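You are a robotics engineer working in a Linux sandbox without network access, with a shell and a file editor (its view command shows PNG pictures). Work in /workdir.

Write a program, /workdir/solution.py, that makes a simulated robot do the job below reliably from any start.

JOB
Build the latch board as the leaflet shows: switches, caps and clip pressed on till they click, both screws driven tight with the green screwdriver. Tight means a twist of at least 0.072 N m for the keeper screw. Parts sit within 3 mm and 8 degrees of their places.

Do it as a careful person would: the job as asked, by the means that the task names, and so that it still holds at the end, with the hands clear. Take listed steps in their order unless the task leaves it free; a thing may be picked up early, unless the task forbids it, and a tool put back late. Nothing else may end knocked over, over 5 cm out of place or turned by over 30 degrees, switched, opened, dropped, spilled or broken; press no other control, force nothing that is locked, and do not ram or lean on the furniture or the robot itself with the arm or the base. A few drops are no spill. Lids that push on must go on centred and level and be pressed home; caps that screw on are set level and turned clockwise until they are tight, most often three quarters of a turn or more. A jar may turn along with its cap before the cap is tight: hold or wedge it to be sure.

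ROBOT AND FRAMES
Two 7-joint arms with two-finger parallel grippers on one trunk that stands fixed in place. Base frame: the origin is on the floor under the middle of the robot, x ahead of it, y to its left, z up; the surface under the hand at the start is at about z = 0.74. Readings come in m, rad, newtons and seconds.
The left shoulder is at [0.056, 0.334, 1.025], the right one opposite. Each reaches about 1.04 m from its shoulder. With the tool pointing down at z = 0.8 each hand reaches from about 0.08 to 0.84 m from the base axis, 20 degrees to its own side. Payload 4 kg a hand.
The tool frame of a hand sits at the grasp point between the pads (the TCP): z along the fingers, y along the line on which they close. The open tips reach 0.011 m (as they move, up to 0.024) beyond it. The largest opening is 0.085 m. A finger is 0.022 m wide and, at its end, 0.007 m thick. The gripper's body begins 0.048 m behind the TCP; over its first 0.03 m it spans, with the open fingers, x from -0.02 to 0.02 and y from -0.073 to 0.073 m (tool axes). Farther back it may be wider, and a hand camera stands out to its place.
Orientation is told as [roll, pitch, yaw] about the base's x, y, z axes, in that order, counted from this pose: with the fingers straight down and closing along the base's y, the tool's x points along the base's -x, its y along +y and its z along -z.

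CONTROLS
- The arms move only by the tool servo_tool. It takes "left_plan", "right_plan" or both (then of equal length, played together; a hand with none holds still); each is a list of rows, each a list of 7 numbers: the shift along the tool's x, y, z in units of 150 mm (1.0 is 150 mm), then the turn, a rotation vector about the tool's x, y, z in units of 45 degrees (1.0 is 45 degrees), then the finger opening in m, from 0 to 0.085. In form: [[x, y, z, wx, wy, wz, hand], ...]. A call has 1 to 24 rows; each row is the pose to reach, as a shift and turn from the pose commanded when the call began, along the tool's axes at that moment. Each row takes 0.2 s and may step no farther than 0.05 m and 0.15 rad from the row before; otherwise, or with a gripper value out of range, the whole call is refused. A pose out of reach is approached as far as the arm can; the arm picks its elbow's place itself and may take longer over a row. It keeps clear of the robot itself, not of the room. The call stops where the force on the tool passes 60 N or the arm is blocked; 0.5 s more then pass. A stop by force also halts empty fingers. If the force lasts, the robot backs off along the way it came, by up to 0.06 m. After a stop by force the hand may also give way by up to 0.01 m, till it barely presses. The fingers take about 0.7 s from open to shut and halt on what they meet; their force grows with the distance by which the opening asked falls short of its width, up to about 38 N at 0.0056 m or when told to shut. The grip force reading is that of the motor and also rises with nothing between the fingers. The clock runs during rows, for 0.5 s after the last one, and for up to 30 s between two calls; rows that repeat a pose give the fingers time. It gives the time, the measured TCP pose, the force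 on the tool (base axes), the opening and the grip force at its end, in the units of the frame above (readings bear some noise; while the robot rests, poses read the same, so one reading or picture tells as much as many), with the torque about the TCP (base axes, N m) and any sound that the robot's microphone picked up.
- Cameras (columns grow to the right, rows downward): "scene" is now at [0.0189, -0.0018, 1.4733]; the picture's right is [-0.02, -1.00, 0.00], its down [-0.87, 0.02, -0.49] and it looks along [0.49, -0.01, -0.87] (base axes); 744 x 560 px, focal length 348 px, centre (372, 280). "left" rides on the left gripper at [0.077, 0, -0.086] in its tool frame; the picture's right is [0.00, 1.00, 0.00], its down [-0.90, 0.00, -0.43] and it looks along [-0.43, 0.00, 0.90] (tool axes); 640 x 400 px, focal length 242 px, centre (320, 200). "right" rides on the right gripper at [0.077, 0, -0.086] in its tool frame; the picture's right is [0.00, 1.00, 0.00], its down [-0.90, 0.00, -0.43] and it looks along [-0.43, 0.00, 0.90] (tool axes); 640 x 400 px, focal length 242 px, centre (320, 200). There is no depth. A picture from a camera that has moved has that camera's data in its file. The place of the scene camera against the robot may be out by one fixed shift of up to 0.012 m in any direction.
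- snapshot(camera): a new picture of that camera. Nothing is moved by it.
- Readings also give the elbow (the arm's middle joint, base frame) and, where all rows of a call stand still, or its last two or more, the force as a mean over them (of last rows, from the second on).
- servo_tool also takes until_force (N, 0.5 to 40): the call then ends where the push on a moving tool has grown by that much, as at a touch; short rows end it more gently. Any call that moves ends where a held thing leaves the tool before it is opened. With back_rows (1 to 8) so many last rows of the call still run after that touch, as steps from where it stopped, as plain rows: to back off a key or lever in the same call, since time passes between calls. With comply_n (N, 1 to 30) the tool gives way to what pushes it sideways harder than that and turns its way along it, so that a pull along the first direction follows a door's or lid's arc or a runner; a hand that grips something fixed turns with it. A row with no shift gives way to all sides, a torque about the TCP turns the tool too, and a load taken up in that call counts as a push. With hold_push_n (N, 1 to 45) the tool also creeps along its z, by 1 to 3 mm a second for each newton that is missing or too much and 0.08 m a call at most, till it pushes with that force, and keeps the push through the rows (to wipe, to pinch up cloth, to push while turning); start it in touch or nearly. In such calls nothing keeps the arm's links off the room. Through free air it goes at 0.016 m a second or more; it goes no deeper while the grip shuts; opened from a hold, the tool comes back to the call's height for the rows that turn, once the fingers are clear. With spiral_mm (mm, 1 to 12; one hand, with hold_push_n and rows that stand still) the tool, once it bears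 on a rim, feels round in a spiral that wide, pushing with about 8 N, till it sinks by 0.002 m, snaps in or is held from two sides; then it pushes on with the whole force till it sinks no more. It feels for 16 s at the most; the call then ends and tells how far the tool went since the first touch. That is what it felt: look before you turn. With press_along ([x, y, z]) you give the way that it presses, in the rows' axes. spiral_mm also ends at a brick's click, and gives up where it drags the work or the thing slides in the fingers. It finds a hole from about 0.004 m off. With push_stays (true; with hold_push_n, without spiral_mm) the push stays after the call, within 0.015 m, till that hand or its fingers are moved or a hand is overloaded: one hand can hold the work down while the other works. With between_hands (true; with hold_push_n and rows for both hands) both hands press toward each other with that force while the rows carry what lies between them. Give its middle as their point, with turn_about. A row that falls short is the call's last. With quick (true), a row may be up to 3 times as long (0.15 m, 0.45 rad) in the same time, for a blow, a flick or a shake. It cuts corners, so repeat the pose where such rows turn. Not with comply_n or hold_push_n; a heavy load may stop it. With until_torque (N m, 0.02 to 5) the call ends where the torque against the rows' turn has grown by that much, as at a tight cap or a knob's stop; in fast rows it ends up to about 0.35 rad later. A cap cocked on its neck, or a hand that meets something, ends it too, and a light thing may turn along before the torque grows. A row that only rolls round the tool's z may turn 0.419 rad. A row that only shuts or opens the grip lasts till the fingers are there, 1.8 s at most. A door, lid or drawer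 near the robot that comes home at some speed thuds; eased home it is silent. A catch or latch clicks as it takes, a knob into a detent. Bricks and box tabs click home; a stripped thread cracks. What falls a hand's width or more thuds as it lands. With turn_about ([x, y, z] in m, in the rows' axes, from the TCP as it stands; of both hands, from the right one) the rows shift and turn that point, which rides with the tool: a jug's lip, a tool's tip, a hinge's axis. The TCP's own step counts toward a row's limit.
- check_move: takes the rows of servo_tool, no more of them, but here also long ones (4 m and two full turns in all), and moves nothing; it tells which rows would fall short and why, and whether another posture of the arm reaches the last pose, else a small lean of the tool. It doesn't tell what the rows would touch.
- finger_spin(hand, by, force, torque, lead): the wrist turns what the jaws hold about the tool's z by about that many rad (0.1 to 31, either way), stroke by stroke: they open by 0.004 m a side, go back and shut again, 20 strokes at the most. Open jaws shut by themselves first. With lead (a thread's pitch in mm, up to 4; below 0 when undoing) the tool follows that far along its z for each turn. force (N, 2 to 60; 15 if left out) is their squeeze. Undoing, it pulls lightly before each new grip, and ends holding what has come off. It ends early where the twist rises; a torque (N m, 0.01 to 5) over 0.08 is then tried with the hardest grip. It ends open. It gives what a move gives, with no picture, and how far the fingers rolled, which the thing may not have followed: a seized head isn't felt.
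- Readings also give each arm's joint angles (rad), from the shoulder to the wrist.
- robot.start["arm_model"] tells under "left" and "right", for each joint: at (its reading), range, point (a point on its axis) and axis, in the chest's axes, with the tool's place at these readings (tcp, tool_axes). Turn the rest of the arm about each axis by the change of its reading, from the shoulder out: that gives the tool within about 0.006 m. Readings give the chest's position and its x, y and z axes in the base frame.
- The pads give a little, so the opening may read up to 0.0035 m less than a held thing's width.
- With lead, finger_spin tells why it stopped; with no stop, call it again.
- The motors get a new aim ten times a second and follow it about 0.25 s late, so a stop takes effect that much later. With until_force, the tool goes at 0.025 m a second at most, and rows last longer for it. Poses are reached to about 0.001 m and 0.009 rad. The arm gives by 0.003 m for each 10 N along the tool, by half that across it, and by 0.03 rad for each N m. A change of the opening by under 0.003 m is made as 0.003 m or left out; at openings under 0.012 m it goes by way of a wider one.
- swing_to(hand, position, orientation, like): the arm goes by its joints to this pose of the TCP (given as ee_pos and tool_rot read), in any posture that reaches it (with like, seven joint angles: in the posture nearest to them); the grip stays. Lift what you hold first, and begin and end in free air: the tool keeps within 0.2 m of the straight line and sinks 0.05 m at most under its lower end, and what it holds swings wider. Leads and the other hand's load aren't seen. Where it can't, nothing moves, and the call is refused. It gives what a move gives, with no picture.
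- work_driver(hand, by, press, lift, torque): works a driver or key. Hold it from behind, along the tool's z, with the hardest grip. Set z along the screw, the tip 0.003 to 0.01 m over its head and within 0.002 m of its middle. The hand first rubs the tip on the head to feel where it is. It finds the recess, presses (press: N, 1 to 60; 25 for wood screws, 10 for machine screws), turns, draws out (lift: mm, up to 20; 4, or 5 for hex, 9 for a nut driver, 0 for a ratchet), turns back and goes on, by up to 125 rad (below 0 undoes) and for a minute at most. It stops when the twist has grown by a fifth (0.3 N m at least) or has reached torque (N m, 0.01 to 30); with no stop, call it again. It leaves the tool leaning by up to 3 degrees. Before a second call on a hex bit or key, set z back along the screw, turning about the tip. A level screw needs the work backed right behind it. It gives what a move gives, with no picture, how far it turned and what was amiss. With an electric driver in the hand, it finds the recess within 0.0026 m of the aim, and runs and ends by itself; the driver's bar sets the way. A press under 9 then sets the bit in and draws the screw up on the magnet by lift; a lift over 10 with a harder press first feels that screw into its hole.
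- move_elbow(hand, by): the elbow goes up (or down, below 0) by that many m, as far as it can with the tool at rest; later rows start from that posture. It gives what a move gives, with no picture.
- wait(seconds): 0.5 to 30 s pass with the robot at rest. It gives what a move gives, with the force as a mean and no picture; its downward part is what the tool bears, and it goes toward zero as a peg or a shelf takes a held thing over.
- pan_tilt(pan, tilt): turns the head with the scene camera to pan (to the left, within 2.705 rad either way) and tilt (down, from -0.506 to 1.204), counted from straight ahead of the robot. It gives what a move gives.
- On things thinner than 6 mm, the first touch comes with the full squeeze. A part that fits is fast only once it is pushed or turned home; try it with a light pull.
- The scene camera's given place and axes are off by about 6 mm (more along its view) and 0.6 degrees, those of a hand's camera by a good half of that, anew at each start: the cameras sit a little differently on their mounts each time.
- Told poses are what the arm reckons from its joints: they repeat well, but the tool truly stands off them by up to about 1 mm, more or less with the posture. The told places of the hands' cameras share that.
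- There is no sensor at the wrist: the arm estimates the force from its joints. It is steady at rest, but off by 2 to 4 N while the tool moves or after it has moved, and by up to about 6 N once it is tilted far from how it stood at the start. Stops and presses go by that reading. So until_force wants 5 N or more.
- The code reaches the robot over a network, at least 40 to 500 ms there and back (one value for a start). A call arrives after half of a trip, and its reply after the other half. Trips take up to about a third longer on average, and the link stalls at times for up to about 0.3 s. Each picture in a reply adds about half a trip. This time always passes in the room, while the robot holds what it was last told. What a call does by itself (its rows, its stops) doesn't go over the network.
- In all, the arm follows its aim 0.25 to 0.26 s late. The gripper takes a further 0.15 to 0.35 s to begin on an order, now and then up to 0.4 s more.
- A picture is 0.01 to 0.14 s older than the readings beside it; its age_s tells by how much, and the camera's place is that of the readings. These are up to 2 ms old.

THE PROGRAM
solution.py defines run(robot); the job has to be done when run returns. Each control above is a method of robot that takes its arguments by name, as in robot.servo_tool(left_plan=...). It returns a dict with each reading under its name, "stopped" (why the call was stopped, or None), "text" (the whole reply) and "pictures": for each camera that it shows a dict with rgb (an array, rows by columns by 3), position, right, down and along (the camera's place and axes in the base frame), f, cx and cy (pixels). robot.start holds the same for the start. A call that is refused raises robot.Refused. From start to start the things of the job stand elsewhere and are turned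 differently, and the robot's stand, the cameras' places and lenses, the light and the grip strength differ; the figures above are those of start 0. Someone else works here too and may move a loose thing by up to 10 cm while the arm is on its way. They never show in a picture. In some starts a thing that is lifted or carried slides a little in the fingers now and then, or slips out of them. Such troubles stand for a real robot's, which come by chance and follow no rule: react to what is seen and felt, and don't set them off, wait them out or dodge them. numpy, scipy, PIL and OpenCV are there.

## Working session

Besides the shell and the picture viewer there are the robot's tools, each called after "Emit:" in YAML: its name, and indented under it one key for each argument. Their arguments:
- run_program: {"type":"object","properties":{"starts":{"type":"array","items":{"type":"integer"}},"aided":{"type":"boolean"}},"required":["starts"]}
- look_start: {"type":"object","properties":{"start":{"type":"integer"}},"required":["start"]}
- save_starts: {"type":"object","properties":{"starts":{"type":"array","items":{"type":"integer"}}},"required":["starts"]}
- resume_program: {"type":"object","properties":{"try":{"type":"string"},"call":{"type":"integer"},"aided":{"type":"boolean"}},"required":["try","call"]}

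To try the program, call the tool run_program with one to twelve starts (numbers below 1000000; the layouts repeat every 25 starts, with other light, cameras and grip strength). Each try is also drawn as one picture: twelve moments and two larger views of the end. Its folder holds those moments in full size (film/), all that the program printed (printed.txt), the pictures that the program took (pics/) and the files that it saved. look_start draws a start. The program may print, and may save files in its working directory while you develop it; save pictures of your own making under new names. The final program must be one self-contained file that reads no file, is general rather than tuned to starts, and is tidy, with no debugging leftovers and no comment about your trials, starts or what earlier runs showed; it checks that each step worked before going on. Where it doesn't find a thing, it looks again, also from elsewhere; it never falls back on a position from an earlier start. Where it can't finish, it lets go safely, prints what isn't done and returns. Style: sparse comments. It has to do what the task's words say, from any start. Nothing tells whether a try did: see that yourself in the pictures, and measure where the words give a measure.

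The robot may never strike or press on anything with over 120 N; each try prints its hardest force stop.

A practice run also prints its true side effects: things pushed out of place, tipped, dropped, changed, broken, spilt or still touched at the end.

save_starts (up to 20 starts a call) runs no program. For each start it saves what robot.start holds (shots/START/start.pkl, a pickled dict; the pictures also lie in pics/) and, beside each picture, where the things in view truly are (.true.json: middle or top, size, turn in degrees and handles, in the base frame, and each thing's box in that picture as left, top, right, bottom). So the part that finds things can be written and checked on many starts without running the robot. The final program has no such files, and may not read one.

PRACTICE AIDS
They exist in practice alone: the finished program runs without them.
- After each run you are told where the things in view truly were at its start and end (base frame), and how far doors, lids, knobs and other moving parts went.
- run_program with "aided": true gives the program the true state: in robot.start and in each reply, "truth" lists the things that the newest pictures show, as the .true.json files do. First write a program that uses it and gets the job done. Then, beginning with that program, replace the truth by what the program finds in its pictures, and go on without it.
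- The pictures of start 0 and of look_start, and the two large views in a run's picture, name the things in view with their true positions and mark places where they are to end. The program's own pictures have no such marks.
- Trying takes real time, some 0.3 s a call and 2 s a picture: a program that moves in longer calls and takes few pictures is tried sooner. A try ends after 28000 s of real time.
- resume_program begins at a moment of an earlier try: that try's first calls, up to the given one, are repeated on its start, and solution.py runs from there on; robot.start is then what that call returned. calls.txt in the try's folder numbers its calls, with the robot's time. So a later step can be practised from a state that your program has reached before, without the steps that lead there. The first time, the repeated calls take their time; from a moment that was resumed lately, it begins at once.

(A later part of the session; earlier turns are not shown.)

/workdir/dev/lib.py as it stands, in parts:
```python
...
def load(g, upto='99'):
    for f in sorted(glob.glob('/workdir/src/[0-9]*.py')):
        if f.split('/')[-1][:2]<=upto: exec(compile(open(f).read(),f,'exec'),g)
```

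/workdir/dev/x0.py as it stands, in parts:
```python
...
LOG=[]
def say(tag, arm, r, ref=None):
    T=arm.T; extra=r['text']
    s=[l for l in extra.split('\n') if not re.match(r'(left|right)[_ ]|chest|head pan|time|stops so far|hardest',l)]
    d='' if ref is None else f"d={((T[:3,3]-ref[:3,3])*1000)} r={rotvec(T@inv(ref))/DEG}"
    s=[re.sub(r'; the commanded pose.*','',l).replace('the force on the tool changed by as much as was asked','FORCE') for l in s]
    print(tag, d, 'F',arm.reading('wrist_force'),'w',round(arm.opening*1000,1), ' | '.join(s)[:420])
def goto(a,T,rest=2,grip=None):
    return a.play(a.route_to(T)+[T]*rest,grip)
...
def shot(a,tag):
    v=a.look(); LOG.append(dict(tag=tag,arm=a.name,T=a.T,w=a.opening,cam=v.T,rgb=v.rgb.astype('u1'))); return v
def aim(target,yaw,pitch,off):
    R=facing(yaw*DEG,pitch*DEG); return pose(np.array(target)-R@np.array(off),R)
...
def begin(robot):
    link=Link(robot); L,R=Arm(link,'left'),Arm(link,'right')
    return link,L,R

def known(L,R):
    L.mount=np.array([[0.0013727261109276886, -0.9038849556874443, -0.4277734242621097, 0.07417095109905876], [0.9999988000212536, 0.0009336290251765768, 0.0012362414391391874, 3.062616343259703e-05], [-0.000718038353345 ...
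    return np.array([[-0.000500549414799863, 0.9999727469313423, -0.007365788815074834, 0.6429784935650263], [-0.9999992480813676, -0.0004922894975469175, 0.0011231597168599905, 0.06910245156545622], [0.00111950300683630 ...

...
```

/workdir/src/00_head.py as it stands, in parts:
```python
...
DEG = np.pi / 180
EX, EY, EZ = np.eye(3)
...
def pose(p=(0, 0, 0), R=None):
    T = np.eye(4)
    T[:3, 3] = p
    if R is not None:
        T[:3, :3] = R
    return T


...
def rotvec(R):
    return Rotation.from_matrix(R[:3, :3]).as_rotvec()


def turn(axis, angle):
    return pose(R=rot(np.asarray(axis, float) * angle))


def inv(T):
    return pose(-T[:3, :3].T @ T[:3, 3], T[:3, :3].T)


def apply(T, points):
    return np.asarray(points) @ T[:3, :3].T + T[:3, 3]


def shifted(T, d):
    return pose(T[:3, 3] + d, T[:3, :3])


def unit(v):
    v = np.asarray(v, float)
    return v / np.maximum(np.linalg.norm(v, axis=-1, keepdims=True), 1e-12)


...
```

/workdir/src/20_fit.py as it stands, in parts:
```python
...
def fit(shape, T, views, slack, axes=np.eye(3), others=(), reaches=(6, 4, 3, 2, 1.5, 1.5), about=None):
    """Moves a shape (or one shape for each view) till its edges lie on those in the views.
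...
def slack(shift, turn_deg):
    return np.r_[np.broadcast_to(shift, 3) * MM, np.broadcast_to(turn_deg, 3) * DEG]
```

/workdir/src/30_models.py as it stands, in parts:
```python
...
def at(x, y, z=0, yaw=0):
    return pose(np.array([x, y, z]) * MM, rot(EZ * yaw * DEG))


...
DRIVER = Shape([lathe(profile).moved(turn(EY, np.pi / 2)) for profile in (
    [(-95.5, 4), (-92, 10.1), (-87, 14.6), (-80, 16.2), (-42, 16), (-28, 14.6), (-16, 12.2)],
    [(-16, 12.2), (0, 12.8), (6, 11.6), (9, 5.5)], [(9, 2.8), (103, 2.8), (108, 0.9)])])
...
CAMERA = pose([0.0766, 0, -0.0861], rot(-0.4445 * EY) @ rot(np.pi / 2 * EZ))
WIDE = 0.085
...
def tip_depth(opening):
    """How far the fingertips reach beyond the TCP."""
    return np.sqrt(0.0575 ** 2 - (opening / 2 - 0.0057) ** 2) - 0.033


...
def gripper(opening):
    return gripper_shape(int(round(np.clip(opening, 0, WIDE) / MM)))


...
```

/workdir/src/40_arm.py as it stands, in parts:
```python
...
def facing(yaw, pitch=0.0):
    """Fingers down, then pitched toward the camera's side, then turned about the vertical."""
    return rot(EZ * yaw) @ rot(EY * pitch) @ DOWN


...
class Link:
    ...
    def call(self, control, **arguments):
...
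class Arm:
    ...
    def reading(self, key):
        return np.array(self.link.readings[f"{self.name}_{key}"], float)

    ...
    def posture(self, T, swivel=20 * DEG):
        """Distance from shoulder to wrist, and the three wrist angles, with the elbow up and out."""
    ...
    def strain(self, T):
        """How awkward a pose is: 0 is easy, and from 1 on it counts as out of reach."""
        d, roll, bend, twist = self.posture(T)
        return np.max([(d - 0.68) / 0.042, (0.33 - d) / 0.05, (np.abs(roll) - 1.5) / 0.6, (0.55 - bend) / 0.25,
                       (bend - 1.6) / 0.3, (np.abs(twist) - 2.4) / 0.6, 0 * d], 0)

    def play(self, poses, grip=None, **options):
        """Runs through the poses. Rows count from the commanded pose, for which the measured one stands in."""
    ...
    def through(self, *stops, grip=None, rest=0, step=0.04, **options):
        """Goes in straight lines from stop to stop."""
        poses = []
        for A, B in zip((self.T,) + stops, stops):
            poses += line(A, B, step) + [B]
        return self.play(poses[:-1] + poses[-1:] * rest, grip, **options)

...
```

```bash
cd /workdir; cat src/50_kinds.py src/55_seeing.py; cat dev/x0.py dev/x4.py dev/lib.py dev/build.py
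```

```text
# ---------------------------------------------------------------- kinds of parts

# Colours as (log red / green, log blue / green), less those of the mat.
TINTS = {"mat": (0, 0), "plain": (0.16, 0.12), "red": (0.98, 0.02), "orange": (0.66, -0.45), "wood": (0.39, -0.27),
         "yellow": (0.34, -0.84), "blue": (-0.17, 0.55), "green": (-0.45, -0.36)}
UPRIGHT, UPSIDE_DOWN, ON_EDGE, ON_END = np.eye(4), turn(EX, np.pi), turn(EX, -np.pi / 2), turn(EY, np.pi / 2)


class Kind:
    """rests: the ways it can lie, each with the turn after which it looks the same again; the first
    `usual` of them are the likely ones. grips: (point, closing axis, width) in mm."""

    def __init__(self, name, shape, tints, rests, grips=(), usual=1):
        self.name, self.shape, self.usual = name, shape, usual
        self.tints = [list(TINTS).index(t) for t in tints.split()]
        self.grips = [(np.array(point) * MM, unit(axis), width * MM) for point, axis, width in grips]
        self.rests = []
        for T, period in rests:
            corners = apply(T, shape.corners)
            low, high = corners.min(0), corners.max(0)
            self.rests.append((pose(-np.r_[(low + high)[:2] / 2, low[2]]) @ T, period * DEG))
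        self.middle = (shape.corners.min(0) + shape.corners.max(0)) / 2
        self.radius = float(np.linalg.norm(shape.corners - self.middle, axis=1).max())

    def lying(self, rest, x, y, yaw):
        return pose([x, y, TABLE], rot(EZ * yaw)) @ self.rests[rest][0]


def round_grips(z, width):
    return [((0, 0, z), (np.cos(a), np.sin(a), 0), width) for a in np.arange(0, 180, 15) * DEG]


def switch_kind(name, tint):
    return Kind(name, SWITCH, tint, [(UPRIGHT, 360), (UPSIDE_DOWN, 360), (ON_EDGE, 360)],
                [((6.5, 0, 5), EY, 17), ((0, 0, 5), EZ, 10)])


RED_SWITCH, PLAIN_SWITCH = switch_kind("red switch", "red"), switch_kind("black or grey switch", "plain")
CAM_LEVER = Kind("cam lever", LEVER, "orange wood", [(UPRIGHT, 360), (UPSIDE_DOWN, 360)],
                 [((-12.5, 3, 4.4), EX, 41), ((0, 0, 4.4), EY, 16), ((-4, 0, 4.4), EZ, 8.8)])
LATCH_SLIDE = Kind("latch slide", SLIDE, "plain", [(UPRIGHT, 360), (UPSIDE_DOWN, 360), (ON_EDGE, 360)],
                   [((x, 0, 4.5), EY, 16) for x in (0, -25, 25)] + [((0, 0, 4.5), EZ, 9)])
PUSH_CAP = Kind("cap", CAP, "blue", [(UPRIGHT, 0), (ON_END, 360), (UPSIDE_DOWN, 0)], round_grips(5, 14))
WIRE_CLIP = Kind("clip", CLIP, "green", [(ON_END, 360), (ON_EDGE, 360), (UPRIGHT, 180), (UPSIDE_DOWN, 180)],
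                 [((0, 0, 9), EX, 14), ((0, 0, 9), EY, 14)], usual=3)
RETURN_SPRING = Kind("spring", SPRING, "plain", [(UPRIGHT, 180)], [((0, 0, 0), EY, 9.7)])
KEEPER_BAR = Kind("keeper bar", BAR, "yellow", [(UPRIGHT, 180), (ON_EDGE, 180)],
                  [((x, 0, 4), EY, 12.4) for x in (0, -30, 30, -60, 60)] + [((0, 0, 4), EZ, 8)])
KEEPER_SCREW = Kind("screw", SCREW, "plain", [(turn(EY, 81 * DEG), 360), (UPSIDE_DOWN, 0)], [((0, 0, 2), EY, 8)])
SCREW_REST = Kind("screw rest", REST, "wood orange", [(UPRIGHT, 180)])
SCREWDRIVER = Kind("screwdriver", DRIVER, "green plain", [(turn(EY, 2 * DEG), 360)], [((-6, 0, 0), EY, 25)])
SHINY = (KEEPER_SCREW, RETURN_SPRING)
TERMINALS = np.array([(x, y, 6) for x in (18, 20, 22) for y in (-4, 4)]) * MM


# ---------------------------------------------------------------- telling the parts in a picture

def log_colours(view):
    logs = np.log(cv2.GaussianBlur(view.rgb, (0, 0), 0.7) + 3)
    return logs[..., ::2] - logs[..., 1:2], logs.mean(2)


def mat_colour(view, guess=(-0.13, -0.19), radii=(0.2, 0.12, 0.06)):
    colour = log_colours(view)[0][::4, ::4][view.blind[::4, ::4] == 0]
    for radius in radii:
        near = np.linalg.norm(colour - guess, axis=1) < radius
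        guess = np.median(colour[near], 0) if near.sum() > 200 else guess
    return guess


def classify(view, mat):
    """Gives the view `tint` (an index into TINTS for each pixel) and `shade` (log brightness over the mat's)."""
    colour, bright = log_colours(view)
    colour = colour - mat_colour(view, mat, (0.06, 0.05)).astype(np.float32)
    bare = ((np.linalg.norm(colour, axis=2) < 0.07) & (view.blind == 0)).astype(np.float32)
    small = [cv2.GaussianBlur(cv2.resize(k, None, fx=0.125, fy=0.125, interpolation=cv2.INTER_AREA), (0, 0), 2.5)
             for k in (bright * bare, bare)]
    usual = float(np.sum(bright * bare) / max(bare.sum(), 1))
    view.shade = bright - cv2.resize((small[0] + 0.01 * usual) / (small[1] + 0.01), bright.shape[::-1])
    view.tint = np.argmin([np.sum((colour - np.float32(t)) ** 2, 2) for t in TINTS.values()], 0).astype(np.uint8)
    rough = cv2.morphologyEx(bright, cv2.MORPH_GRADIENT, np.ones((3, 3), np.uint8))
    coloured = cv2.dilate((view.tint > 1).astype(np.uint8), np.ones((5, 5), np.uint8)) > 0
    view.tint[(view.tint == 0) & ((view.shade < -0.7) | (view.shade > 0.3) | (rough > 0.36))] = 1
    view.taken = (view.tint > 0) & (view.blind == 0)
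    view.tint[(view.tint == 1) & coloured] = 0
    return view


def region(view, kind, known=None):
    """The pixels that have this kind's colours, with small gaps closed."""
    mask = (view.taken if kind is SCREWDRIVER else view.taken & np.isin(view.tint, kind.tints)).astype(np.uint8)
    if known is not None:
        mask[known > 0] = 0
    size = max(int(0.0035 * view.f / (view.eye[2] - TABLE)) | 1, 3) if kind in SHINY + (SCREWDRIVER,) else 3
    mask = cv2.morphologyEx(mask, cv2.MORPH_CLOSE, cv2.getStructuringElement(cv2.MORPH_ELLIPSE, (size, size)))
    return ndimage.binary_fill_holes(mask)


def overlap(view, shape, T, blob, corner):
    """How well a silhouette matches a blob (a crop with its top left corner), and the silhouette's middle."""
    canvas = np.zeros(blob.shape, np.uint8)
    uv = np.rint((np.clip(view.pixels(apply(T, shape.corners)), -4000, 4000) - corner) * 16).astype(np.int32)
    for solid in np.split(uv, shape.ends):
        cv2.fillConvexPoly(canvas, cv2.convexHull(solid), 1, cv2.LINE_8, 4)
    m = cv2.moments(canvas)
    both = np.count_nonzero(canvas & blob)
    return both / (m["m00"] + np.count_nonzero(blob) - both), np.array([m["m10"], m["m01"]]) / max(m["m00"], 1) + corner


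def brass_share(view, points):
    brass = np.isin(view.tint, [list(TINTS).index(t) for t in ("orange", "wood", "yellow")]).astype(np.float32)
    uv = view.pixels(points)[None].astype(np.float32)
    return float(cv2.remap(cv2.dilate(brass, None), uv[..., 0], uv[..., 1], cv2.INTER_NEAREST).mean())


class Sighting:
    def __init__(self, kind, rest, T, score, shade=0.0, scale=1.0):
        self.kind, self.rest, self.T, self.score, self.shade, self.scale = kind, rest, T, score, shade, scale

    @property
    def place(self):
        return apply(self.T, self.kind.middle)


def match(view, kind, blob, corner, rests):
    """The pose in which a part of this kind explains a blob best."""
    middle = np.argwhere(blob).mean(0)[::-1] + corner
    spot = view.ground(middle, TABLE + 0.005)
    scale = dist(spot, view.eye) / view.f

    def centred(rest, yaw):
        T = kind.lying(rest, *spot[:2], yaw)
        T = shifted(T, spot - view.ground(overlap(view, kind.shape, T, blob, corner)[1], spot[2]))
        return overlap(view, kind.shape, T, blob, corner)[0], rest, yaw, T
    axis = np.linalg.svd(view.ground(np.argwhere(blob)[:, ::-1] + corner, spot[2]) - spot, full_matrices=False)[2][0]
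    tried = []
    for rest in rests:
        period = max(kind.rests[rest][1], 1e-3)
        yaws = np.arange(0, period, np.pi if kind.radius > 0.05 else 12 * DEG) + np.arctan2(axis[1], axis[0])
        row = [centred(rest, yaw) for yaw in yaws]
        tried += [r for k, r in enumerate(row) if len(row) < 3 or r[0] >= max(row[k - 1][0], row[(k + 1) % len(row)][0])]
    tried.sort(key=lambda r: -r[0])
    best = None
    for share, rest, yaw, T in (r for r in tried[:5] if r[0] > max(0.4, tried[0][0] - 0.15)):
        if kind in SHINY:
            score, _, _, T = max((centred(rest, yaw + a * DEG) for a in range(-8, 9, 2)), key=lambda r: r[0])
        else:
            T, found = fit(kind.shape, T, [view], slack([3, 3, 0.01], [0.01, 0.01, 5]), reaches=(4, 3, 2, 1.5))
            score = 0.6 * overlap(view, kind.shape, T, blob, corner)[0] + 0.6 * found
        if kind.shape is SWITCH:
            score += 0.2 * brass_share(view, apply(T, TERMINALS)) - 0.1
        score -= 0.05 * (rest >= kind.usual)
        if best is None or score > best.score:
            best = Sighting(kind, rest, T, score, scale=scale)
    if best:
        (u, v), (h, w) = corner, blob.shape
        inside = np.argwhere(blob)
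        best.shade = float(np.median(view.shade[inside[:, 0] + v, inside[:, 1] + u]))
    return best


def sightings(view, kind, known=None, near=None, within=1.0, any_rest=False):
    """The blobs in a view that look like a part of this kind, the best first."""
    labels, _ = ndimage.label(region(view, kind, known), np.ones((3, 3)))
    rests = range(len(kind.rests) if any_rest else kind.usual)
    found = []
    for label, (rows, columns) in enumerate(ndimage.find_objects(labels), 1):
        pixels = np.argwhere(labels[rows, columns] == label)[:, ::-1] + [columns.start, rows.start]
        spot = view.ground(pixels.mean(0), TABLE + 0.005)
        if len(pixels) < 12 or near is not None and dist(spot[:2], near[:2]) > within or dist(spot, view.eye) > 0.5:
            continue
        uv = view.pixels(apply(kind.lying(0, *spot[:2], 0), kind.shape.corners))
        span = cv2.minEnclosingCircle(view.ground(pixels, spot[2])[:, :2].astype(np.float32) / MM)[1] * MM
        cut = not all(view.shows(pixels + d).all() for d in ((0, 2), (0, -2), (2, 0), (-2, 0)))
        if cut or not 0.6 * kind.radius < span < 1.2 * kind.radius + 0.003:
            continue
        margin = int(0.5 * np.ptp(uv, axis=0).max()) + 3
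        seen = match(view, kind, np.pad(labels[rows, columns] == label, margin).astype(np.uint8),
                     np.array([columns.start, rows.start]) - margin, rests)
        found += [seen] if seen else []
    return sorted(found, key=lambda s: -s.score)

import pickle, re
np.set_printoptions(precision=2, suppress=True, linewidth=200)
LOG=[]
def say(tag, arm, r, ref=None):
    T=arm.T; extra=r['text']
    s=[l for l in extra.split('\n') if not re.match(r'(left|right)[_ ]|chest|head pan|time|stops so far|hardest',l)]
    d='' if ref is None else f"d={((T[:3,3]-ref[:3,3])*1000)} r={rotvec(T@inv(ref))/DEG}"
    s=[re.sub(r'; the commanded pose.*','',l).replace('the force on the tool changed by as much as was asked','FORCE') for l in s]
    print(tag, d, 'F',arm.reading('wrist_force'),'w',round(arm.opening*1000,1), ' | '.join(s)[:420])
def goto(a,T,rest=2,grip=None):
    return a.play(a.route_to(T)+[T]*rest,grip)
def up(a,z=0.83):
    T=a.T
    if T[2,3]<z: a.through(shifted(T,EZ*(z-T[2,3])))
def shot(a,tag):
    v=a.look(); LOG.append(dict(tag=tag,arm=a.name,T=a.T,w=a.opening,cam=v.T,rgb=v.rgb.astype('u1'))); return v
def aim(target,yaw,pitch,off):
    R=facing(yaw*DEG,pitch*DEG); return pose(np.array(target)-R@np.array(off),R)
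def measure_board(a,B,poses):
    vs=[]
    for T in poses:
        goto(a,T); vs.append(shot(a,'board'))
    B,f=fit(BOARD,B,vs,slack(3,0.1),reaches=(8,6,4,3,2,2)); B,f=fit(BOARD,B,vs,slack(3,0.3),reaches=(3,2,1.5,1.5))
    print('board',B[:3,3]*1000,rotvec(B@turn(EZ,np.pi/2))/DEG,f); return B
def grasp(g,close,width,lean=0,clear=0.8*MM,floor=0.0):
    """tool pose in the part's frame: closing axis at angle `close` (deg), pads centred on g"""
    R=facing((close-90)*DEG,lean*DEG)
    low=PAD*abs(np.sin(lean*DEG))
    return pose(np.array([g[0]*MM,g[1]*MM,floor+clear+low])-R[:,2]*tip_depth(width),R)
def pick(a,shape,P,G,width,others=()):
    up(a); T=P@G
    goto(a,shifted(T,EZ*0.07),grip=width+0.016); v1=shot(a,'pre')
    P,f=fit(shape,P,[v1],slack([4,4,.1],[.01,.01,4]),reaches=(8,6,4,3,2,2)); T=P@G
    H=T@pose([-0.025,0,-0.02]); goto(a,H); v2=shot(a,'pre')
    P,f=fit(shape,P,[v1,v2],slack([2,2,.7],[.05,.05,2]),reaches=(3,2,2,1.5)); T=P@G
    print('part',P[:3,3]*1000,rotvec(P)/DEG,round(f,2))
    r=a.through(shifted(T,EZ*0.02),T,rest=2); say('down',a,r,T)
    r=a.play([a.T]*4,0.0); say('shut',a,r,T)
    held=inv(a.T)@P
    a.through(shifted(a.T,EZ*0.055),rest=2); v=shot(a,'held')
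    P0=a.T@held; ax=a.T[:3,:3]
    P1,f=fit(shape,P0,[v],slack([1,1.5,.3],[.3,.7,1]),axes=ax,reaches=(4,3,2,2,1.5))
    h1=inv(a.T)@P1; print('held',(h1[:3,3]-inv(G)[:3,3])*1000,rotvec(h1@G)/DEG,round(f,2), 'before',(held[:3,3]-inv(G)[:3,3])*1000)
    return h1
def hover(a,shape,held,seat,B,gap):
    T=B@seat@inv(held); H=shifted(T,EZ*gap)
    goto(a,shifted(T,EZ*0.04)); a.through(H,rest=2); print('hover',a.miss(H)[0]*1000,a.miss(H)[1]/DEG)
    v=shot(a,'hover')
    B2,f=fit(BOARD,B,[v],slack([1,1,.3],[.05,.05,.2]),others=[(shape,a.T@held)],reaches=(3,2,1.5,1.5),about=apply(B@seat,[0,0,0]))
    print('board now',((B2@seat)[:3,3]-(B@seat)[:3,3])*1000,rotvec(B2@inv(B))/DEG,round(f,2))
    return B2@seat@inv(held)
def begin(robot):
    link=Link(robot); L,R=Arm(link,'left'),Arm(link,'right')
    return link,L,R

def known(L,R):
    L.mount=np.array([[0.0013727261109276886, -0.9038849556874443, -0.4277734242621097, 0.07417095109905876], [0.9999988000212536, 0.0009336290251765768, 0.0012362414391391874, 3.062616343259703e-05], [-0.0007180383533450271, -0.42777460796399525, 0.9038851526616493, -0.0847763678792317], [0.0, 0.0, 0.0, 1.0]]); R.mount=np.array([[-0.0017122359141179388, -0.9015758580200129, -0.43261766085499986, 0.08010730342664493], [0.99999226567582, -1.1912187574002373e-05, -0.003932994614770626, 0.002980007561824477], [0.0035407395716759867, -0.43262104906439436, 0.9015689053365297, -0.0884189456255828], [0.0, 0.0, 0.0, 1.0]])
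    return np.array([[-0.000500549414799863, 0.9999727469313423, -0.007365788815074834, 0.6429784935650263], [-0.9999992480813676, -0.0004922894975469175, 0.0011231597168599905, 0.06910245156545622], [0.0011195030068363039, 0.007366345473539983, 0.9999722414484222, 0.7501532519392059], [0.0, 0.0, 0.0, 1.0]])

def down(a): return [float(x) for x in a.T[:3,:3].T@-EZ]
def release(a,w,T,lift=0.05):
    r=a.play([a.T]*3,w); say('open',a,r,T)
    a.through(shifted(a.T,EZ*lift),rest=2); shot(a,'after')
def tap(a,top,yaw,forces,pitch=0):
    Rr=facing(yaw*DEG,pitch*DEG); T=pose(top+EZ*PAD*abs(np.sin(pitch*DEG))-Rr[:,2]*tip_depth(0.0),Rr); up(a)
    goto(a,shifted(T,EZ*0.03),grip=0.0); a.through(shifted(T,EZ*0.005),rest=2)
    for f in forces:
        if f>0: r=a.through(shifted(T,-EZ*0.02),until_force=f,step=0.002)
        else: r=a.play([a.T]*10,hold_push_n=-f,press_along=down(a))
        say(f'press {f}',a,r,T)
        if 'heard' in r['text']: break
    a.through(shifted(T,EZ*0.06))

def cornergrasp(g,close,lean,width,back,clear=0.8*MM):
    R=facing((close-90)*DEG,lean*DEG); x=R[:,0]*(1 if R[2,0]>0 else -1); h=unit(x*[1,1,0])
    corner=np.array([g[0]*MM,g[1]*MM,clear])-h*back
    return pose(corner+x*PAD-R[:,2]*tip_depth(width),R)
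def seek(a,kind,near,within=0.03):
    v=classify(shot(a,'seek'),(-.11,-.2)); s=sightings(v,kind,near=near,within=within)[0]
    print('seen',kind.name,s.place*1000,round(s.score,2)); return s,v
def put_screw(a,near,hole,headings):
    up(a); goto(a,aim([*near,0.743],90*a.side,0,[0.03,0,0.04]),grip=0.03)
    s,v=seek(a,KEEPER_SCREW,np.array(near)); P=s.T; head=apply(P,[0,0,0.002]); ax=P[:3,2]; yaw=np.arctan2(ax[1],ax[0])
    Rg=facing(yaw+np.pi,-4*DEG); print('cam side',Rg[:,0]@ax,'lean',Rg[:,2]@ax)
    def tool(P):
        head=apply(P,[0,0,0.002]); T=pose(head+Rg[:,0]*0.004-Rg[:,2]*tip_depth(0.008),Rg)
        return shifted(T,EZ*(TABLE+0.0005-apply(T,gripper(0.008).corners)[:,2].min()))
    T=tool(P); goto(a,T@pose([-0.03,0,-0.03]),grip=0.02); s,v=seek(a,KEEPER_SCREW,s.place); P=s.T; T=tool(P)
    a.through(shifted(T,EZ*0.01)); r=a.through(shifted(T,-EZ*0.002),until_force=6); say('down',a,r,T)
    a.through(shifted(a.T,EZ*0.001)); r=a.play([a.T]*4,0.0); say('shut',a,r,T); held=inv(a.T)@P; shot(a,'held')
    print('held',apply(held,[0,0,.002])*1000,held[:3,2])
    z=held[:3,2]*[1,0,1]; z=unit(z); held=pose(apply(held,[0,0,.002])*[1,0,1]-z*.002,np.c_[np.cross(EY,z),EY,z])
    a.through(shifted(a.T,EZ*0.1),rest=2); shot(a,'held')
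    cands=[pose(hole+EZ*0.016,rot(EZ*h*DEG))@inv(held) for h in range(0,360,15)]
    cands=[T for T in cands if abs(wrap(np.arctan2(T[1,2],T[0,2])-headings*DEG))<8*DEG]; T=cands[0]
    print('strain',a.strain(T),a.posture(T),'lowest',(apply(shifted(T,-EZ*0.006),gripper(0.008).corners)[:,2].min()-TABLE)*1000)
    goto(a,shifted(T,EZ*0.10)); say('tilted',a,a.link.readings,shifted(T,EZ*0.10)); shot(a,'tilt')
    a.through(shifted(T,EZ*0.03)@pose([0,0,-0.03]),rest=2); shot(a,'tilt')
    a.through(shifted(T,EZ*0.004),rest=2); say('hover',a,a.link.readings,T); shot(a,'tilt')
    r=a.through(shifted(T,-EZ*0.008),until_force=6,step=0.002); say('in',a,r,T); shot(a,'tilt')
    if a.T[2,3]-T[2,3]>-0.003:
        r=a.play([a.T]*3,hold_push_n=5,spiral_mm=3,press_along=down(a)); say('spiral',a,r,T); shot(a,'tilt')
    r=a.play([a.T]*3,0.02); say('open',a,r,T); shot(a,'tilt')
    a.through(shifted(a.T,EZ*0.03)@pose([0,0,-0.03]),rest=2); shot(a,'tilt')
    a.through(shifted(a.T,EZ*0.08))
def run(robot):
    link,L,R=begin(robot); B=known(L,R)
    goto(L,pose([0.40,0.42,0.92],facing(90*DEG)))
    B=measure_board(R,B,[aim([0.645,0.02,0.75],y,p,[0.02,0,0.06]) for y,p in ((0,-10),(-90,10))])
    P=at(787.5,-94.6,740,88.5); cands=[]
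    for gx in (-70,-50,-30,0):
        for c in (90,-90):
            for l in (-28,-15,15,28):
                G=cornergrasp((gx,0),c,l,0.0124,0.008,clear=0.001)
                for k in (0,180): cands.append((max(R.strain(P@G),R.strain(B@at(0,30,11,k)@G))+abs(l)*.003+abs(gx)*.003,G,k,gx,c,l))
    s,G,k,*rest=min(cands,key=lambda c:c[0]); print('bar',s,k,rest)
    held=pick(R,BAR,P,G,0.0124)
    T=hover(R,BAR,held,at(0,30,11,k),B,0.005)
    r=R.through(shifted(T,-EZ*0.002),until_force=6,step=0.002,rest=1); say('touch',R,r,T)
    release(R,0.02,T); up(R); goto(R,pose([0.38,-0.42,0.95],facing(-90*DEG)),grip=WIDE)
    L.grip=WIDE; B=measure_board(L,B,[aim([0.645,0.12,0.75],y,0,[0.02,0,0.06]) for y in (0,90)])
    vs=[L.look()]; K,f=fit(BAR,B@at(0,30,11),vs,slack([1,1,.5],[.1,.1,.5]),reaches=(3,2,2,1.5)); print('bar on board',(inv(B)@K)[:3,3]*1000,rotvec(inv(B)@K)/DEG,f)
    print(repr(B.tolist()))
    put_screw(L,(0.528,0.092),apply(K,[-0.094,0,0.008]),-60)
    put_screw(L,(0.472,0.085),apply(K,[0.094,0,0.008]),-45)
    goto(L,aim([0.674,0.07,0.77],0,0,[0.02,0,0.05])); shot(L,'end')
    pickle.dump(LOG,open('log.pkl','wb'))
import glob, sys, pickle
sys.path.insert(0,'/workdir/dev')
from mont import mont
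def load(g, upto='99'):
    for f in sorted(glob.glob('/workdir/src/[0-9]*.py')):
        if f.split('/')[-1][:2]<=upto: exec(compile(open(f).read(),f,'exec'),g)
import glob, sys
files=sorted(glob.glob('/workdir/src/[0-9]*.py'))
args=sys.argv[1:]
if args and args[0].isdigit():
    files=[f for f in files if f.split('/')[-1][:2]<=args[0]]; args=args[1:]
open('/workdir/solution.py','w').write(''.join(open(f).read() for f in files+['/workdir/dev/'+a for a in args]))
import py_compile; py_compile.compile('/workdir/solution.py',cfile='/tmp/x.pyc',doraise=True)
```

View /workdir/start0/pics/000_scene.png

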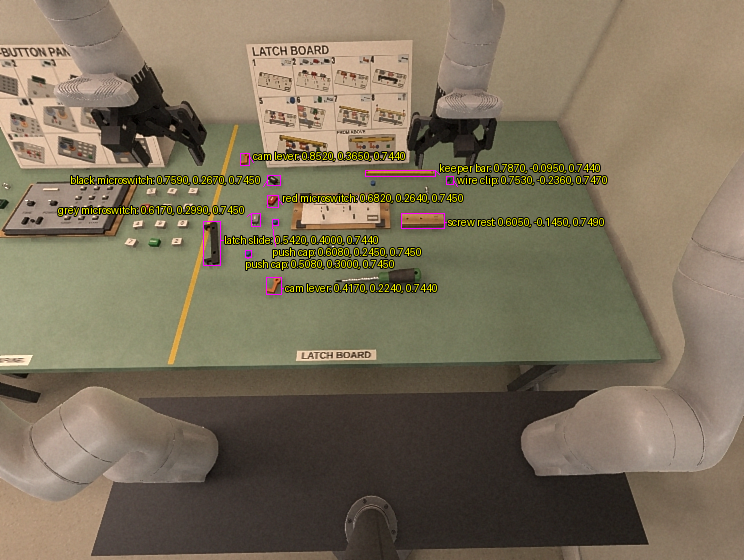

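```bash
cd /workdir; ls shots shots/0 shots/0/pics runs runs/008_start0; python - <<'E'
import json,glob
f=glob.glob('shots/0/pics/*scene.true.json')[0]
d=json.load(open(f))
for t in (d if isinstance(d,list) else d['things']): print(t)
E
cat runs/008_start0/printed.txt | tail -40
```

```text
runs:
002_start0
003_start0
004_start0
005_start0
006_start0
007_start0
008_start0

runs/008_start0:
calls.txt
film
film.png
log.pkl
pics
printed.txt
solution.py

shots:
0
1
10
11
2
3
4
5
6
7
8
9

shots/0:
pics
start.pkl

shots/0/pics:
000_left.json
000_left.png
000_left.true.json
000_right.json
000_right.png
000_right.true.json
000_scene.json
000_scene.png
000_scene.true.json
{'name': 'cam lever', 'centre': [0.417, 0.224, 0.744], 'size': [0.041, 0.024, 0.009], 'yaw': -12.0, 'tilt': 0, 'foot_top_z': [0.74, 0.749], 'box': [266, 277, 281, 294]}
{'name': 'cam lever', 'centre': [0.852, 0.365, 0.744], 'size': [0.041, 0.024, 0.009], 'yaw': 9.0, 'tilt': 0, 'foot_top_z': [0.74, 0.749], 'box': [240, 153, 249, 165]}
{'name': 'latch slide', 'centre': [0.542, 0.4, 0.744], 'size': [0.132, 0.034, 0.009], 'yaw': -166.0, 'tilt': 0, 'foot_top_z': [0.74, 0.749], 'box': [203, 221, 220, 265]}
{'name': 'return spring', 'centre': [0.716, -0.169, 0.745], 'size': [0.022, 0.01, 0.01], 'yaw': 4.0, 'tilt': 0, 'foot_top_z': [0.74, 0.75]}
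{'name': 'keeper bar', 'centre': [0.787, -0.095, 0.744], 'size': [0.202, 0.012, 0.008], 'yaw': 89.0, 'tilt': 0, 'foot_top_z': [0.74, 0.748], 'box': [365, 170, 435, 176]}
{'name': 'black microswitch', 'centre': [0.759, 0.267, 0.745], 'size': [0.037, 0.02, 0.01], 'yaw': -128.0, 'tilt': 0, 'foot_top_z': [0.74, 0.75], 'box': [267, 175, 280, 185]}
{'name': 'red microswitch', 'centre': [0.682, 0.264, 0.745], 'size': [0.037, 0.02, 0.01], 'yaw': 154.0, 'tilt': 0, 'foot_top_z': [0.74, 0.75], 'box': [267, 195, 278, 207]}
{'name': 'grey microswitch', 'centre': [0.617, 0.299, 0.745], 'size': [0.037, 0.02, 0.01], 'yaw': -178.0, 'tilt': 0, 'foot_top_z': [0.74, 0.75], 'box': [251, 213, 260, 226]}
{'name': 'push cap', 'centre': [0.745, -0.017, 0.745], 'size': [0.014, 0.014, 0.01], 'yaw': 166.0, 'tilt': 0, 'foot_top_z': [0.74, 0.75]}
{'name': 'push cap', 'centre': [0.608, 0.245, 0.745], 'size': [0.014, 0.014, 0.01], 'yaw': 118.0, 'tilt': 0, 'foot_top_z': [0.74, 0.75], 'box': [272, 219, 278, 225]}
{'name': 'push cap', 'centre': [0.541, 0.039, 0.745], 'size': [0.014, 0.014, 0.01], 'yaw': 137.0, 'tilt': 0, 'foot_top_z': [0.74, 0.75]}
{'name': 'push cap', 'centre': [0.508, 0.3, 0.745], 'size': [0.014, 0.014, 0.01], 'yaw': 147.0, 'tilt': 0, 'foot_top_z': [0.74, 0.75], 'box': [245, 250, 251, 257]}
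{'name': 'wire clip', 'centre': [0.753, -0.236, 0.747], 'size': [0.014, 0.014, 0.018], 'yaw': 153.0, 'tilt': 90, 'foot_top_z': [0.74, 0.754], 'box': [446, 176, 453, 184]}
{'name': 'keeper screw', 'centre': [0.472, 0.086, 0.743], 'size': [0.009, 0.009, 0.02], 'yaw': 158.0, 'tilt': 81, 'foot_top_z': [0.736, 0.75]}
{'name': 'keeper screw', 'centre': [0.528, 0.093, 0.743], 'size': [0.009, 0.009, 0.02], 'yaw': 16.0, 'tilt': 81, 'foot_top_z': [0.736, 0.75]}
{'name': 'screw rest', 'centre': [0.605, -0.145, 0.749], 'size': [0.11, 0.036, 0.018], 'yaw': -90.0, 'tilt': 0, 'foot_top_z': [0.74, 0.758], 'box': [401, 213, 444, 228]}
board [643.34  70.73 749.63] [ 0.07 -0.68 -0.09] 0.7604602402455591
bar 1.24447314274866 180 [0, 90, -28]
part [787.3  -96.25 740.8 ] [-0.    0.   88.71] 0.89
down d=[ 0.32 -0.06 -0.1 ] r=[ 0.08  0.1  -0.13] F [ 0.7 -0.4 -3.4] w 28.8 
shut d=[ 0.32 -0.06  0.  ] r=[ 0.08  0.1  -0.13] F [ 0.8 -0.5 -3.5] w 12.4 
held [-0.21 -0.01  0.64] [ 0.02 -0.18 -0.26] 0.63 before [-0.01  0.29  0.02]
hover 0.6329197450883278 0.27010636191378384
board now [ 0.02 -0.19  0.21] [ 0.05  0.06 -0.12] 0.74
touch d=[ 0.89 -0.03  0.44] r=[ 0.07  0.02 -0.09] F [ 0.5  0.3 -0.4] w 12.4 
open d=[ 0.39 -0.53 -2.26] r=[ 0.07  0.02 -0.09] F [-1.6  0.8 -2.8] w 20.0 
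board [643.1   69.21 750.05] [-0.11 -0.46 -0.02] 0.5448947437977509
bar on board [-0.62 30.33 11.23] [ 0.01  0.   -0.18] 0.5789195724466524
[[-0.000350892706371486, 0.9999679216559254, -0.008002033081478488, 0.6430965492094104], [-0.9999980954988392, -0.00033551801808390745, 0.001922609256646205, 0.06920532431602687], [0.0019198627562448107, 0.008002692471162554, 0.9999661349466836, 0.750049782976478], [0.0, 0.0, 0.0, 1.0]]
seen screw [526.97  91.96 743.42] 0.79
cam side 0.9743700647852352 lean -0.22495105434386503
seen screw [527.2   91.68 743.42] 0.79
down d=[ 0.43  0.32 -0.98] r=[ 0.18 -0.04  0.18] F [-1.4  1.6  3.3] w 20.4 
shut d=[ 0.43  0.12 -0.78] r=[ 0.15 -0.15  0.11] F [-0.7  1.2  1.5] w 8.8 
held [-3.99  0.42 20.59] [ 0.97 -0.03 -0.23]
strain 0.9113973261692891 (array(0.5), np.float64(-1.630204951565895), np.float64(0.9873617703774376), np.float64(2.9468383957015734)) lowest 30.612236331600705
tilted d=[0.17 0.48 0.07] r=[ 0.04  0.13 -0.07] F [-0.3 -2.7  1.2] w 8.8 
hover d=[ 0.37 -0.62  3.97] r=[-0.27  0.09  0.06] F [-0.9 -2.1  0.2] w 8.8 
in d=[-0.13  0.18 -7.73] r=[0.3  0.14 0.09] F [ 0.8 -0.6  2.2] w 8.8 
open d=[-0.03  0.38 -7.33] r=[0.3  0.14 0.09] F [ 0.7 -0.5  2.3] w 20.0 
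seen screw [471.55  84.45 743.42] 0.75
cam side 0.9743700647852355 lean -0.2249510543438651
seen screw [471.92  83.95 743.42] 0.73
down d=[ 0.17 -0.1  -0.98] r=[-0.22 -0.03  0.03] F [ 0.6 -0.7  3. ] w 20.0 
shut d=[ 0.47  0.3  -0.78] r=[-0.2  -0.15 -0.27] F [ 0.6 -0.5  1.7] w 8.8 
held [-4.13  0.58 20.56] [ 0.98  0.01 -0.22]
strain 1.882060763057729 (array(0.44), np.float64(-2.6292364578346374), np.float64(1.144189663380928), np.float64(-2.871501866644048)) lowest 30.39963956388192
tilted d=[ 0.58  0.12 -1.66] r=[-0.14  0.11  0.24] F [ 0.1  0.2 -0.4] w 8.8 
hover d=[0.18 0.02 4.14] r=[ 0.23 -0.1   0.13] F [-0.8  0.3  1.3] w 8.8 
in d=[-0.12  0.22 -7.16] r=[-0.29 -0.14  0.12] F [0.2 0.4 3.1] w 8.8 
open d=[-0.02  0.02 -8.16] r=[-0.31  0.35  0.04] F [ 0.4 -0.2  0.8] w 20.0 
```

```bash
cd /workdir; tail -5 runs/008_start0/calls.txt; python - <<'E'
import json,glob
for s in range(12):
    d=json.load(open(f'shots/{s}/pics/000_scene.true.json'))
    d=d if isinstance(d,list) else d['things']
    print(s,[ (t['name'],t.get('centre'),t.get('yaw'),t.get('tilt')) for t in d if 'driver' in t['name'] or 'rest' in t['name'] or 'board' in t['name']])
print([t for t in d if 'driver' in t['name']])
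E
cat dev/fit_driver.py dev/showlog.py dev/mont.py
```

```text
78 112.6 s servo_tool
79 118.3 s servo_tool
80 123.1 s servo_tool
81 124.1 s servo_tool
82 124.4 s snapshot
0 [('screw rest', [0.605, -0.145, 0.749], -90.0, 0)]
1 [('green screwdriver', [0.476, -0.252, 0.755], 96.0, 0)]
2 [('screw rest', [0.605, -0.145, 0.749], -90.0, 0), ('green screwdriver', [0.454, -0.054, 0.755], 96.0, 0)]
3 [('green screwdriver', [0.389, -0.006, 0.755], 102.0, 0), ('screw rest', [0.605, -0.145, 0.749], -90.0, 0)]
4 [('green screwdriver', [0.494, -0.171, 0.755], 99.0, 0)]
5 [('green screwdriver', [0.463, -0.209, 0.755], 54.0, 0), ('screw rest', [0.605, -0.195, 0.749], -90.0, 0)]
6 []
7 [('green screwdriver', [0.53, -0.106, 0.755], 91.0, 0)]
8 [('green screwdriver', [0.497, -0.269, 0.755], 102.0, 0), ('screw rest', [0.605, -0.245, 0.749], -90.0, 0)]
9 [('green screwdriver', [0.398, -0.147, 0.755], 80.0, 0)]
10 [('green screwdriver', [0.473, -0.268, 0.755], 97.0, 0)]
11 [('green screwdriver', [0.376, -0.236, 0.755], 87.0, 0)]
[{'name': 'green screwdriver', 'centre': [0.376, -0.236, 0.755], 'size': [0.204, 0.034, 0.031], 'yaw': 87.0, 'tilt': 0, 'foot_top_z': [0.74, 0.771], 'handles': [[0.374, -0.293, 0.755]], 'box': [381, 310, 470, 337]}]
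from dimfit import *
load(globals(),'40')
o=pickle.load(open('/workdir/runs/003_start0/e2.pkl','rb')); P=pickle.load(open('/tmp/all.pkl','rb'))
def view(k):
    t=View(o[k]['pic']).T; v=View(o[k]['pic'],t@inv(CAM0)@X6(P,o[k]['arm'])@CAM0); v.blind[238:]=1; return v
vs=[view(k) for k in range(48,52)]
st=[-95,-92,-87,-80,-70,-56,-42,-28,-16,-8,0,6,9]
r0=[4,9.5,13.5,15.7,16,16,16,14.6,12.3,12.2,13,11.5,6]
D={f'r{i}':r for i,r in enumerate(r0)}; D.update(sr=2.6,tip=107,e=1.0,x0=-95,x1=9)
def make(Q):
    s=list(st); s[0]=Q['x0']; s[-1]=Q['x1']
    pr=[(z,Q[f'r{i}']) for i,z in enumerate(s)]
    S=[lathe(pr[:9]),lathe(pr[8:10]),lathe(pr[9:]),lathe([(Q['x1'],Q['sr']),(Q['tip']-7,Q['sr']),(Q['tip'],0.8)],n=12)]
    sh=Shape([x.moved(turn(EY,np.pi/2)) for x in S])
    return sh
T0=at(430,-31,755,92.4)
T0,f=fit(make(D),T0,vs,slack([5,5,.3],[.1,.1,4]),reaches=(10,8,6,4,3,2)); print(T0[:3,3]*1000,f)
Q=dict(D); S={k:1.5 for k in D if k not in('e','x1')}; add6(Q,S,'T',[2,2,1],[.7,.01,2])
for k in range(4): add6(Q,S,f'_{k}',[.3,.3,.15],0)
place=lambda Q:[(v,'s',pose(T0[:3,3])@X6(Q,'T')@X6(Q,f'_{k}')@pose(R=T0[:3,:3])) for k,v in enumerate(vs)]
Q=bundle({'s':(make,list(D))},place,Q,S,rounds=(4,3,2,2,1.5))
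T=place(Q)[0][2]; print(T)
mont([overlay(v,[(make(Q),T)],s=2) for v,_,T in place(Q)[1::2]],'/tmp/a.png',1)
import sys,time; sys.path.insert(0,'/workdir/dev')
from lib import *
import numpy as np
o=pickle.load(open(sys.argv[1]+'/log.pkl','rb'))
tags=sys.argv[2].split(',')
ims=[(np.clip(e['rgb']/255,0,1)**.7*255).astype('u1') for e in o if e['tag'] in tags]
crop=tuple(map(int,sys.argv[3].split(','))) if len(sys.argv)>3 else (240,170,400,310)
mont(ims,'/tmp/a.png',int(sys.argv[5]) if len(sys.argv)>5 else 3,crop=crop,scale=float(sys.argv[4]) if len(sys.argv)>4 else 3)
import sys
from PIL import Image
def mont(files, out, cols=2, rot=False, crop=None, scale=1.0):
    ims=[Image.open(f).convert('RGB') if isinstance(f,str) else Image.fromarray(f) for f in files]
    if crop: ims=[i.crop(crop) for i in ims]
    if rot: ims=[i.rotate(180) for i in ims]
    if scale!=1: ims=[i.resize((int(i.width*scale),int(i.height*scale)),Image.BICUBIC) for i in ims]
    w=max(i.width for i in ims); h=max(i.height for i in ims)
    W=Image.new('RGB',(w*cols,h*((len(ims)+cols-1)//cols)))
    for k,i in enumerate(ims): W.paste(i,((k%cols)*w,(k//cols)*h))
    W.save(out)
```

```bash
cd /workdir; cat > dev/x5.py <<'E'

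def frame(z,x):
    z=unit(z); x=unit(np.array(x,float)-z*(np.array(x,float)@z)); return np.c_[x,np.cross(z,x),z]
def run(robot):
    link,L,R=begin(robot); B=known(L,R)
    B=np.array([[-0.000350892706371486, 0.9999679216559254, -0.008002033081478488, 0.6430965492094104], [-0.9999980954988392, -0.00033551801808390745, 0.001922609256646205, 0.06920532431602687], [0.0019198627562448107, 0.008002692471162554, 0.9999661349466836, 0.750049782976478], [0.0, 0.0, 0.0, 1.0]])
    shot(L,'screws')
    P=at(430,-31,755,92.4)@turn(EY,2*DEG)
    G=pose([-0.006,0,0],frame(-EZ,EX))@pose([0,0,0.012-tip_depth(0.025)])
    goto(L,shifted(P@G,EZ*0.10),grip=0.05); v1=shot(L,'pre')
    P,f=fit(DRIVER,P,[v1],slack([5,5,.3],[.1,.1,4]),reaches=(10,8,6,4,3,2)); print(P[:3,3]*1000,f)
    goto(L,shifted(P@G,EZ*0.04)); v2=shot(L,'pre')
    P,f=fit(DRIVER,P,[v1,v2],slack([2,2,1],[.1,1,2]),reaches=(4,3,2,2)); print(P[:3,3]*1000,P[:3,0],f)
    T=P@G; r=L.through(T,rest=2); say('down',L,r,T); r=L.play([L.T]*4,0.0); say('shut',L,r,T); held=inv(L.T)@P
    L.through(shifted(L.T,EZ*0.12),rest=2); v=shot(L,'held')
    P1,f=fit(DRIVER,L.T@held,[v],slack([1,1,1],[1,2,1]),axes=L.T[:3,:3],reaches=(6,4,3,2,2)); held=inv(L.T)@P1; print('held',held[:3,3]*1000,held[:3,0],f)
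    ax=unit([0,1,-1]); D=pose([0.5,0.0,0.97],frame([0,1,1],ax))
    TL=D@inv(held); print('L',L.strain(TL),L.posture(TL))
    goto(L,TL); say('offer',L,link.readings,TL); D=L.T@held
    ax=D[:3,0]
    TR=min([pose(apply(D,[-0.058,0,0]),frame(ax,s*EX)) for s in (1,-1)],key=lambda T:R.strain(T)); print('R',R.strain(TR),R.posture(TR),TR[:3,0])
    goto(R,TR@pose([0,0,-0.08]),grip=0.05); v=shot(R,'offer'); v0=shot(L,'offer')
    D2,f=fit(DRIVER,D,[v],slack([1,2,2],[.1,.5,.5]),axes=D[:3,:3],others=[(gripper(L.opening),L.T)],reaches=(4,3,2,2)); print('seen by R',(inv(D)@D2)[:3,3]*1000,rotvec(inv(D)@D2)/DEG,f)
    r=R.through(TR,rest=2); say('on',R,r,TR); shot(R,'offer')
    r=R.play([R.T]*4,0.0); say('shut',R,r,TR); held=inv(R.T)@D
    r=L.play([L.T]*3,0.05); say('open',L,r,TL); shot(R,'offer')
    L.through(L.T@pose([0.07,0,-0.05]),rest=2); v0=shot(L,'offer'); v=shot(R,'offer')
    for name,vs in (('L',[v0]),('R',[v]),('both',[v0,v])):
        D2,f=fit(DRIVER,R.T@held,vs,slack([1,2,2],[.1,1,1]),axes=D[:3,:3],reaches=(4,3,2,2)); h=inv(R.T)@D2; print(name,'tip',apply(h,[.108,0,0])*1000,h[:3,0],f)
    held=h
    goto(L,pose([0.40,0.42,0.95],facing(90*DEG)))
    tip=apply(held,[.108,0,0]); head=apply(B,[0.0934,0.0303,0.019])
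    print('head',head)
    best=None
    for yaw in range(0,360,30):
        T=pose(head+EZ*0.03-facing(yaw*DEG)@tip,facing(yaw*DEG)); print(yaw,round(float(R.strain(T)),2),np.array(R.posture(T)))
    T=pose(head+EZ*0.022-facing(0)@tip,facing(0))
    goto(R,shifted(T,EZ*0.03)); r=R.through(T,rest=2); say('over',R,r,T); shot(R,'over')
    goto(L,aim(head,180,-35,[0.03,0,0.07])); say('watch',L,link.readings); shot(L,'over')
    print(repr(held.tolist()))
    pickle.dump(LOG,open('log.pkl','wb'))
E
python - <<'E'
import sys; sys.path.insert(0,'/workdir/dev')
from lib import *
load(globals(),'55'); exec(open('/workdir/dev/x0.py').read())
st=pickle.load(open('/workdir/shots/0/start.pkl','rb'))
class Rb: start=st
link,L,R=begin(Rb)
head=np.array([0.673,-0.025,0.769])
for yaw,p in ((180,-35),(-90,35),(-90,45),(90,-45),(90,-35),(-60,45),(120,-45)):
    T=aim(head,yaw,p,[0.03,0,0.07]); print(yaw,p,T[:3,3],T[:3,2],T[:3,0],L.strain(T),np.array(L.posture(T)), (T@CAMERA)[:3,3])
E
```

```text
180 -35 [ 0.69 -0.03  0.84] [-0.57  0.   -0.82] [ 0.82 -0.   -0.57] 4.9833219129994095 [ 0.89  0.06  2.2  -0.52] [ 0.8  -0.03  0.87]
-90 35 [ 0.67 -0.09  0.81] [-0.    0.57 -0.82] [-0.    0.82  0.57] 4.344909883031203 [ 0.86  0.82  2.02 -2.22] [ 0.67 -0.08  0.92]
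-90 45 [ 0.67 -0.1   0.8 ] [-0.    0.71 -0.71] [-0.    0.71  0.71] 5.1293598878779 [ 0.9   0.95  2.1  -2.22] [ 0.67 -0.1   0.91]
90 -45 [ 0.67 -0.05  0.84] [ 0.    0.71 -0.71] [-0.   -0.71 -0.71] 4.424246760700764 [0.87 0.98 2.12 0.99] [ 0.67 -0.17  0.85]
90 -35 [ 0.67 -0.04  0.84] [ 0.    0.57 -0.82] [-0.   -0.82 -0.57] 3.601479284422903 [0.83 0.85 2.04 0.98] [ 0.67 -0.15  0.87]
-60 45 [ 0.71 -0.09  0.8 ] [-0.35  0.61 -0.71] [-0.35  0.61  0.71] 7.051499969552013 [ 0.98  0.7   2.28 -2.64] [ 0.71 -0.09  0.91]
120 -45 [ 0.69 -0.05  0.84] [-0.35  0.61 -0.71] [ 0.35 -0.61 -0.71] 6.12770870576789 [0.94 0.72 2.32 0.54] [ 0.74 -0.15  0.85]
```

```bash
cd /workdir; python - <<'E'
s=open('dev/x5.py').read()
s=s.replace("goto(L,aim(head,180,-35,[0.03,0,0.07]));","goto(L,pose(head+[0,0.085,0.10],facing(-90*DEG,-25*DEG)),grip=WIDE);")
s=s.replace("""    print(repr(held.tolist()))
""","""    print(repr(held.tolist()))
    r=R.through(shifted(T,-EZ*0.008),rest=2); shot(L,'over'); shot(R,'over')
    for k in range(3):
        r=link.call('work_driver',hand='right',by=60,press=10,lift=4,torque=0.1); say('drive',R,r,T); print(r['text'][:900]); print(R.reading('joint angles')); shot(L,'over')
        if 'twist' in r['text']: break
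""")
open('dev/x5.py','w').write(s)
E
python dev/build.py 55 x0.py x5.py
```

```text
(no output)
```

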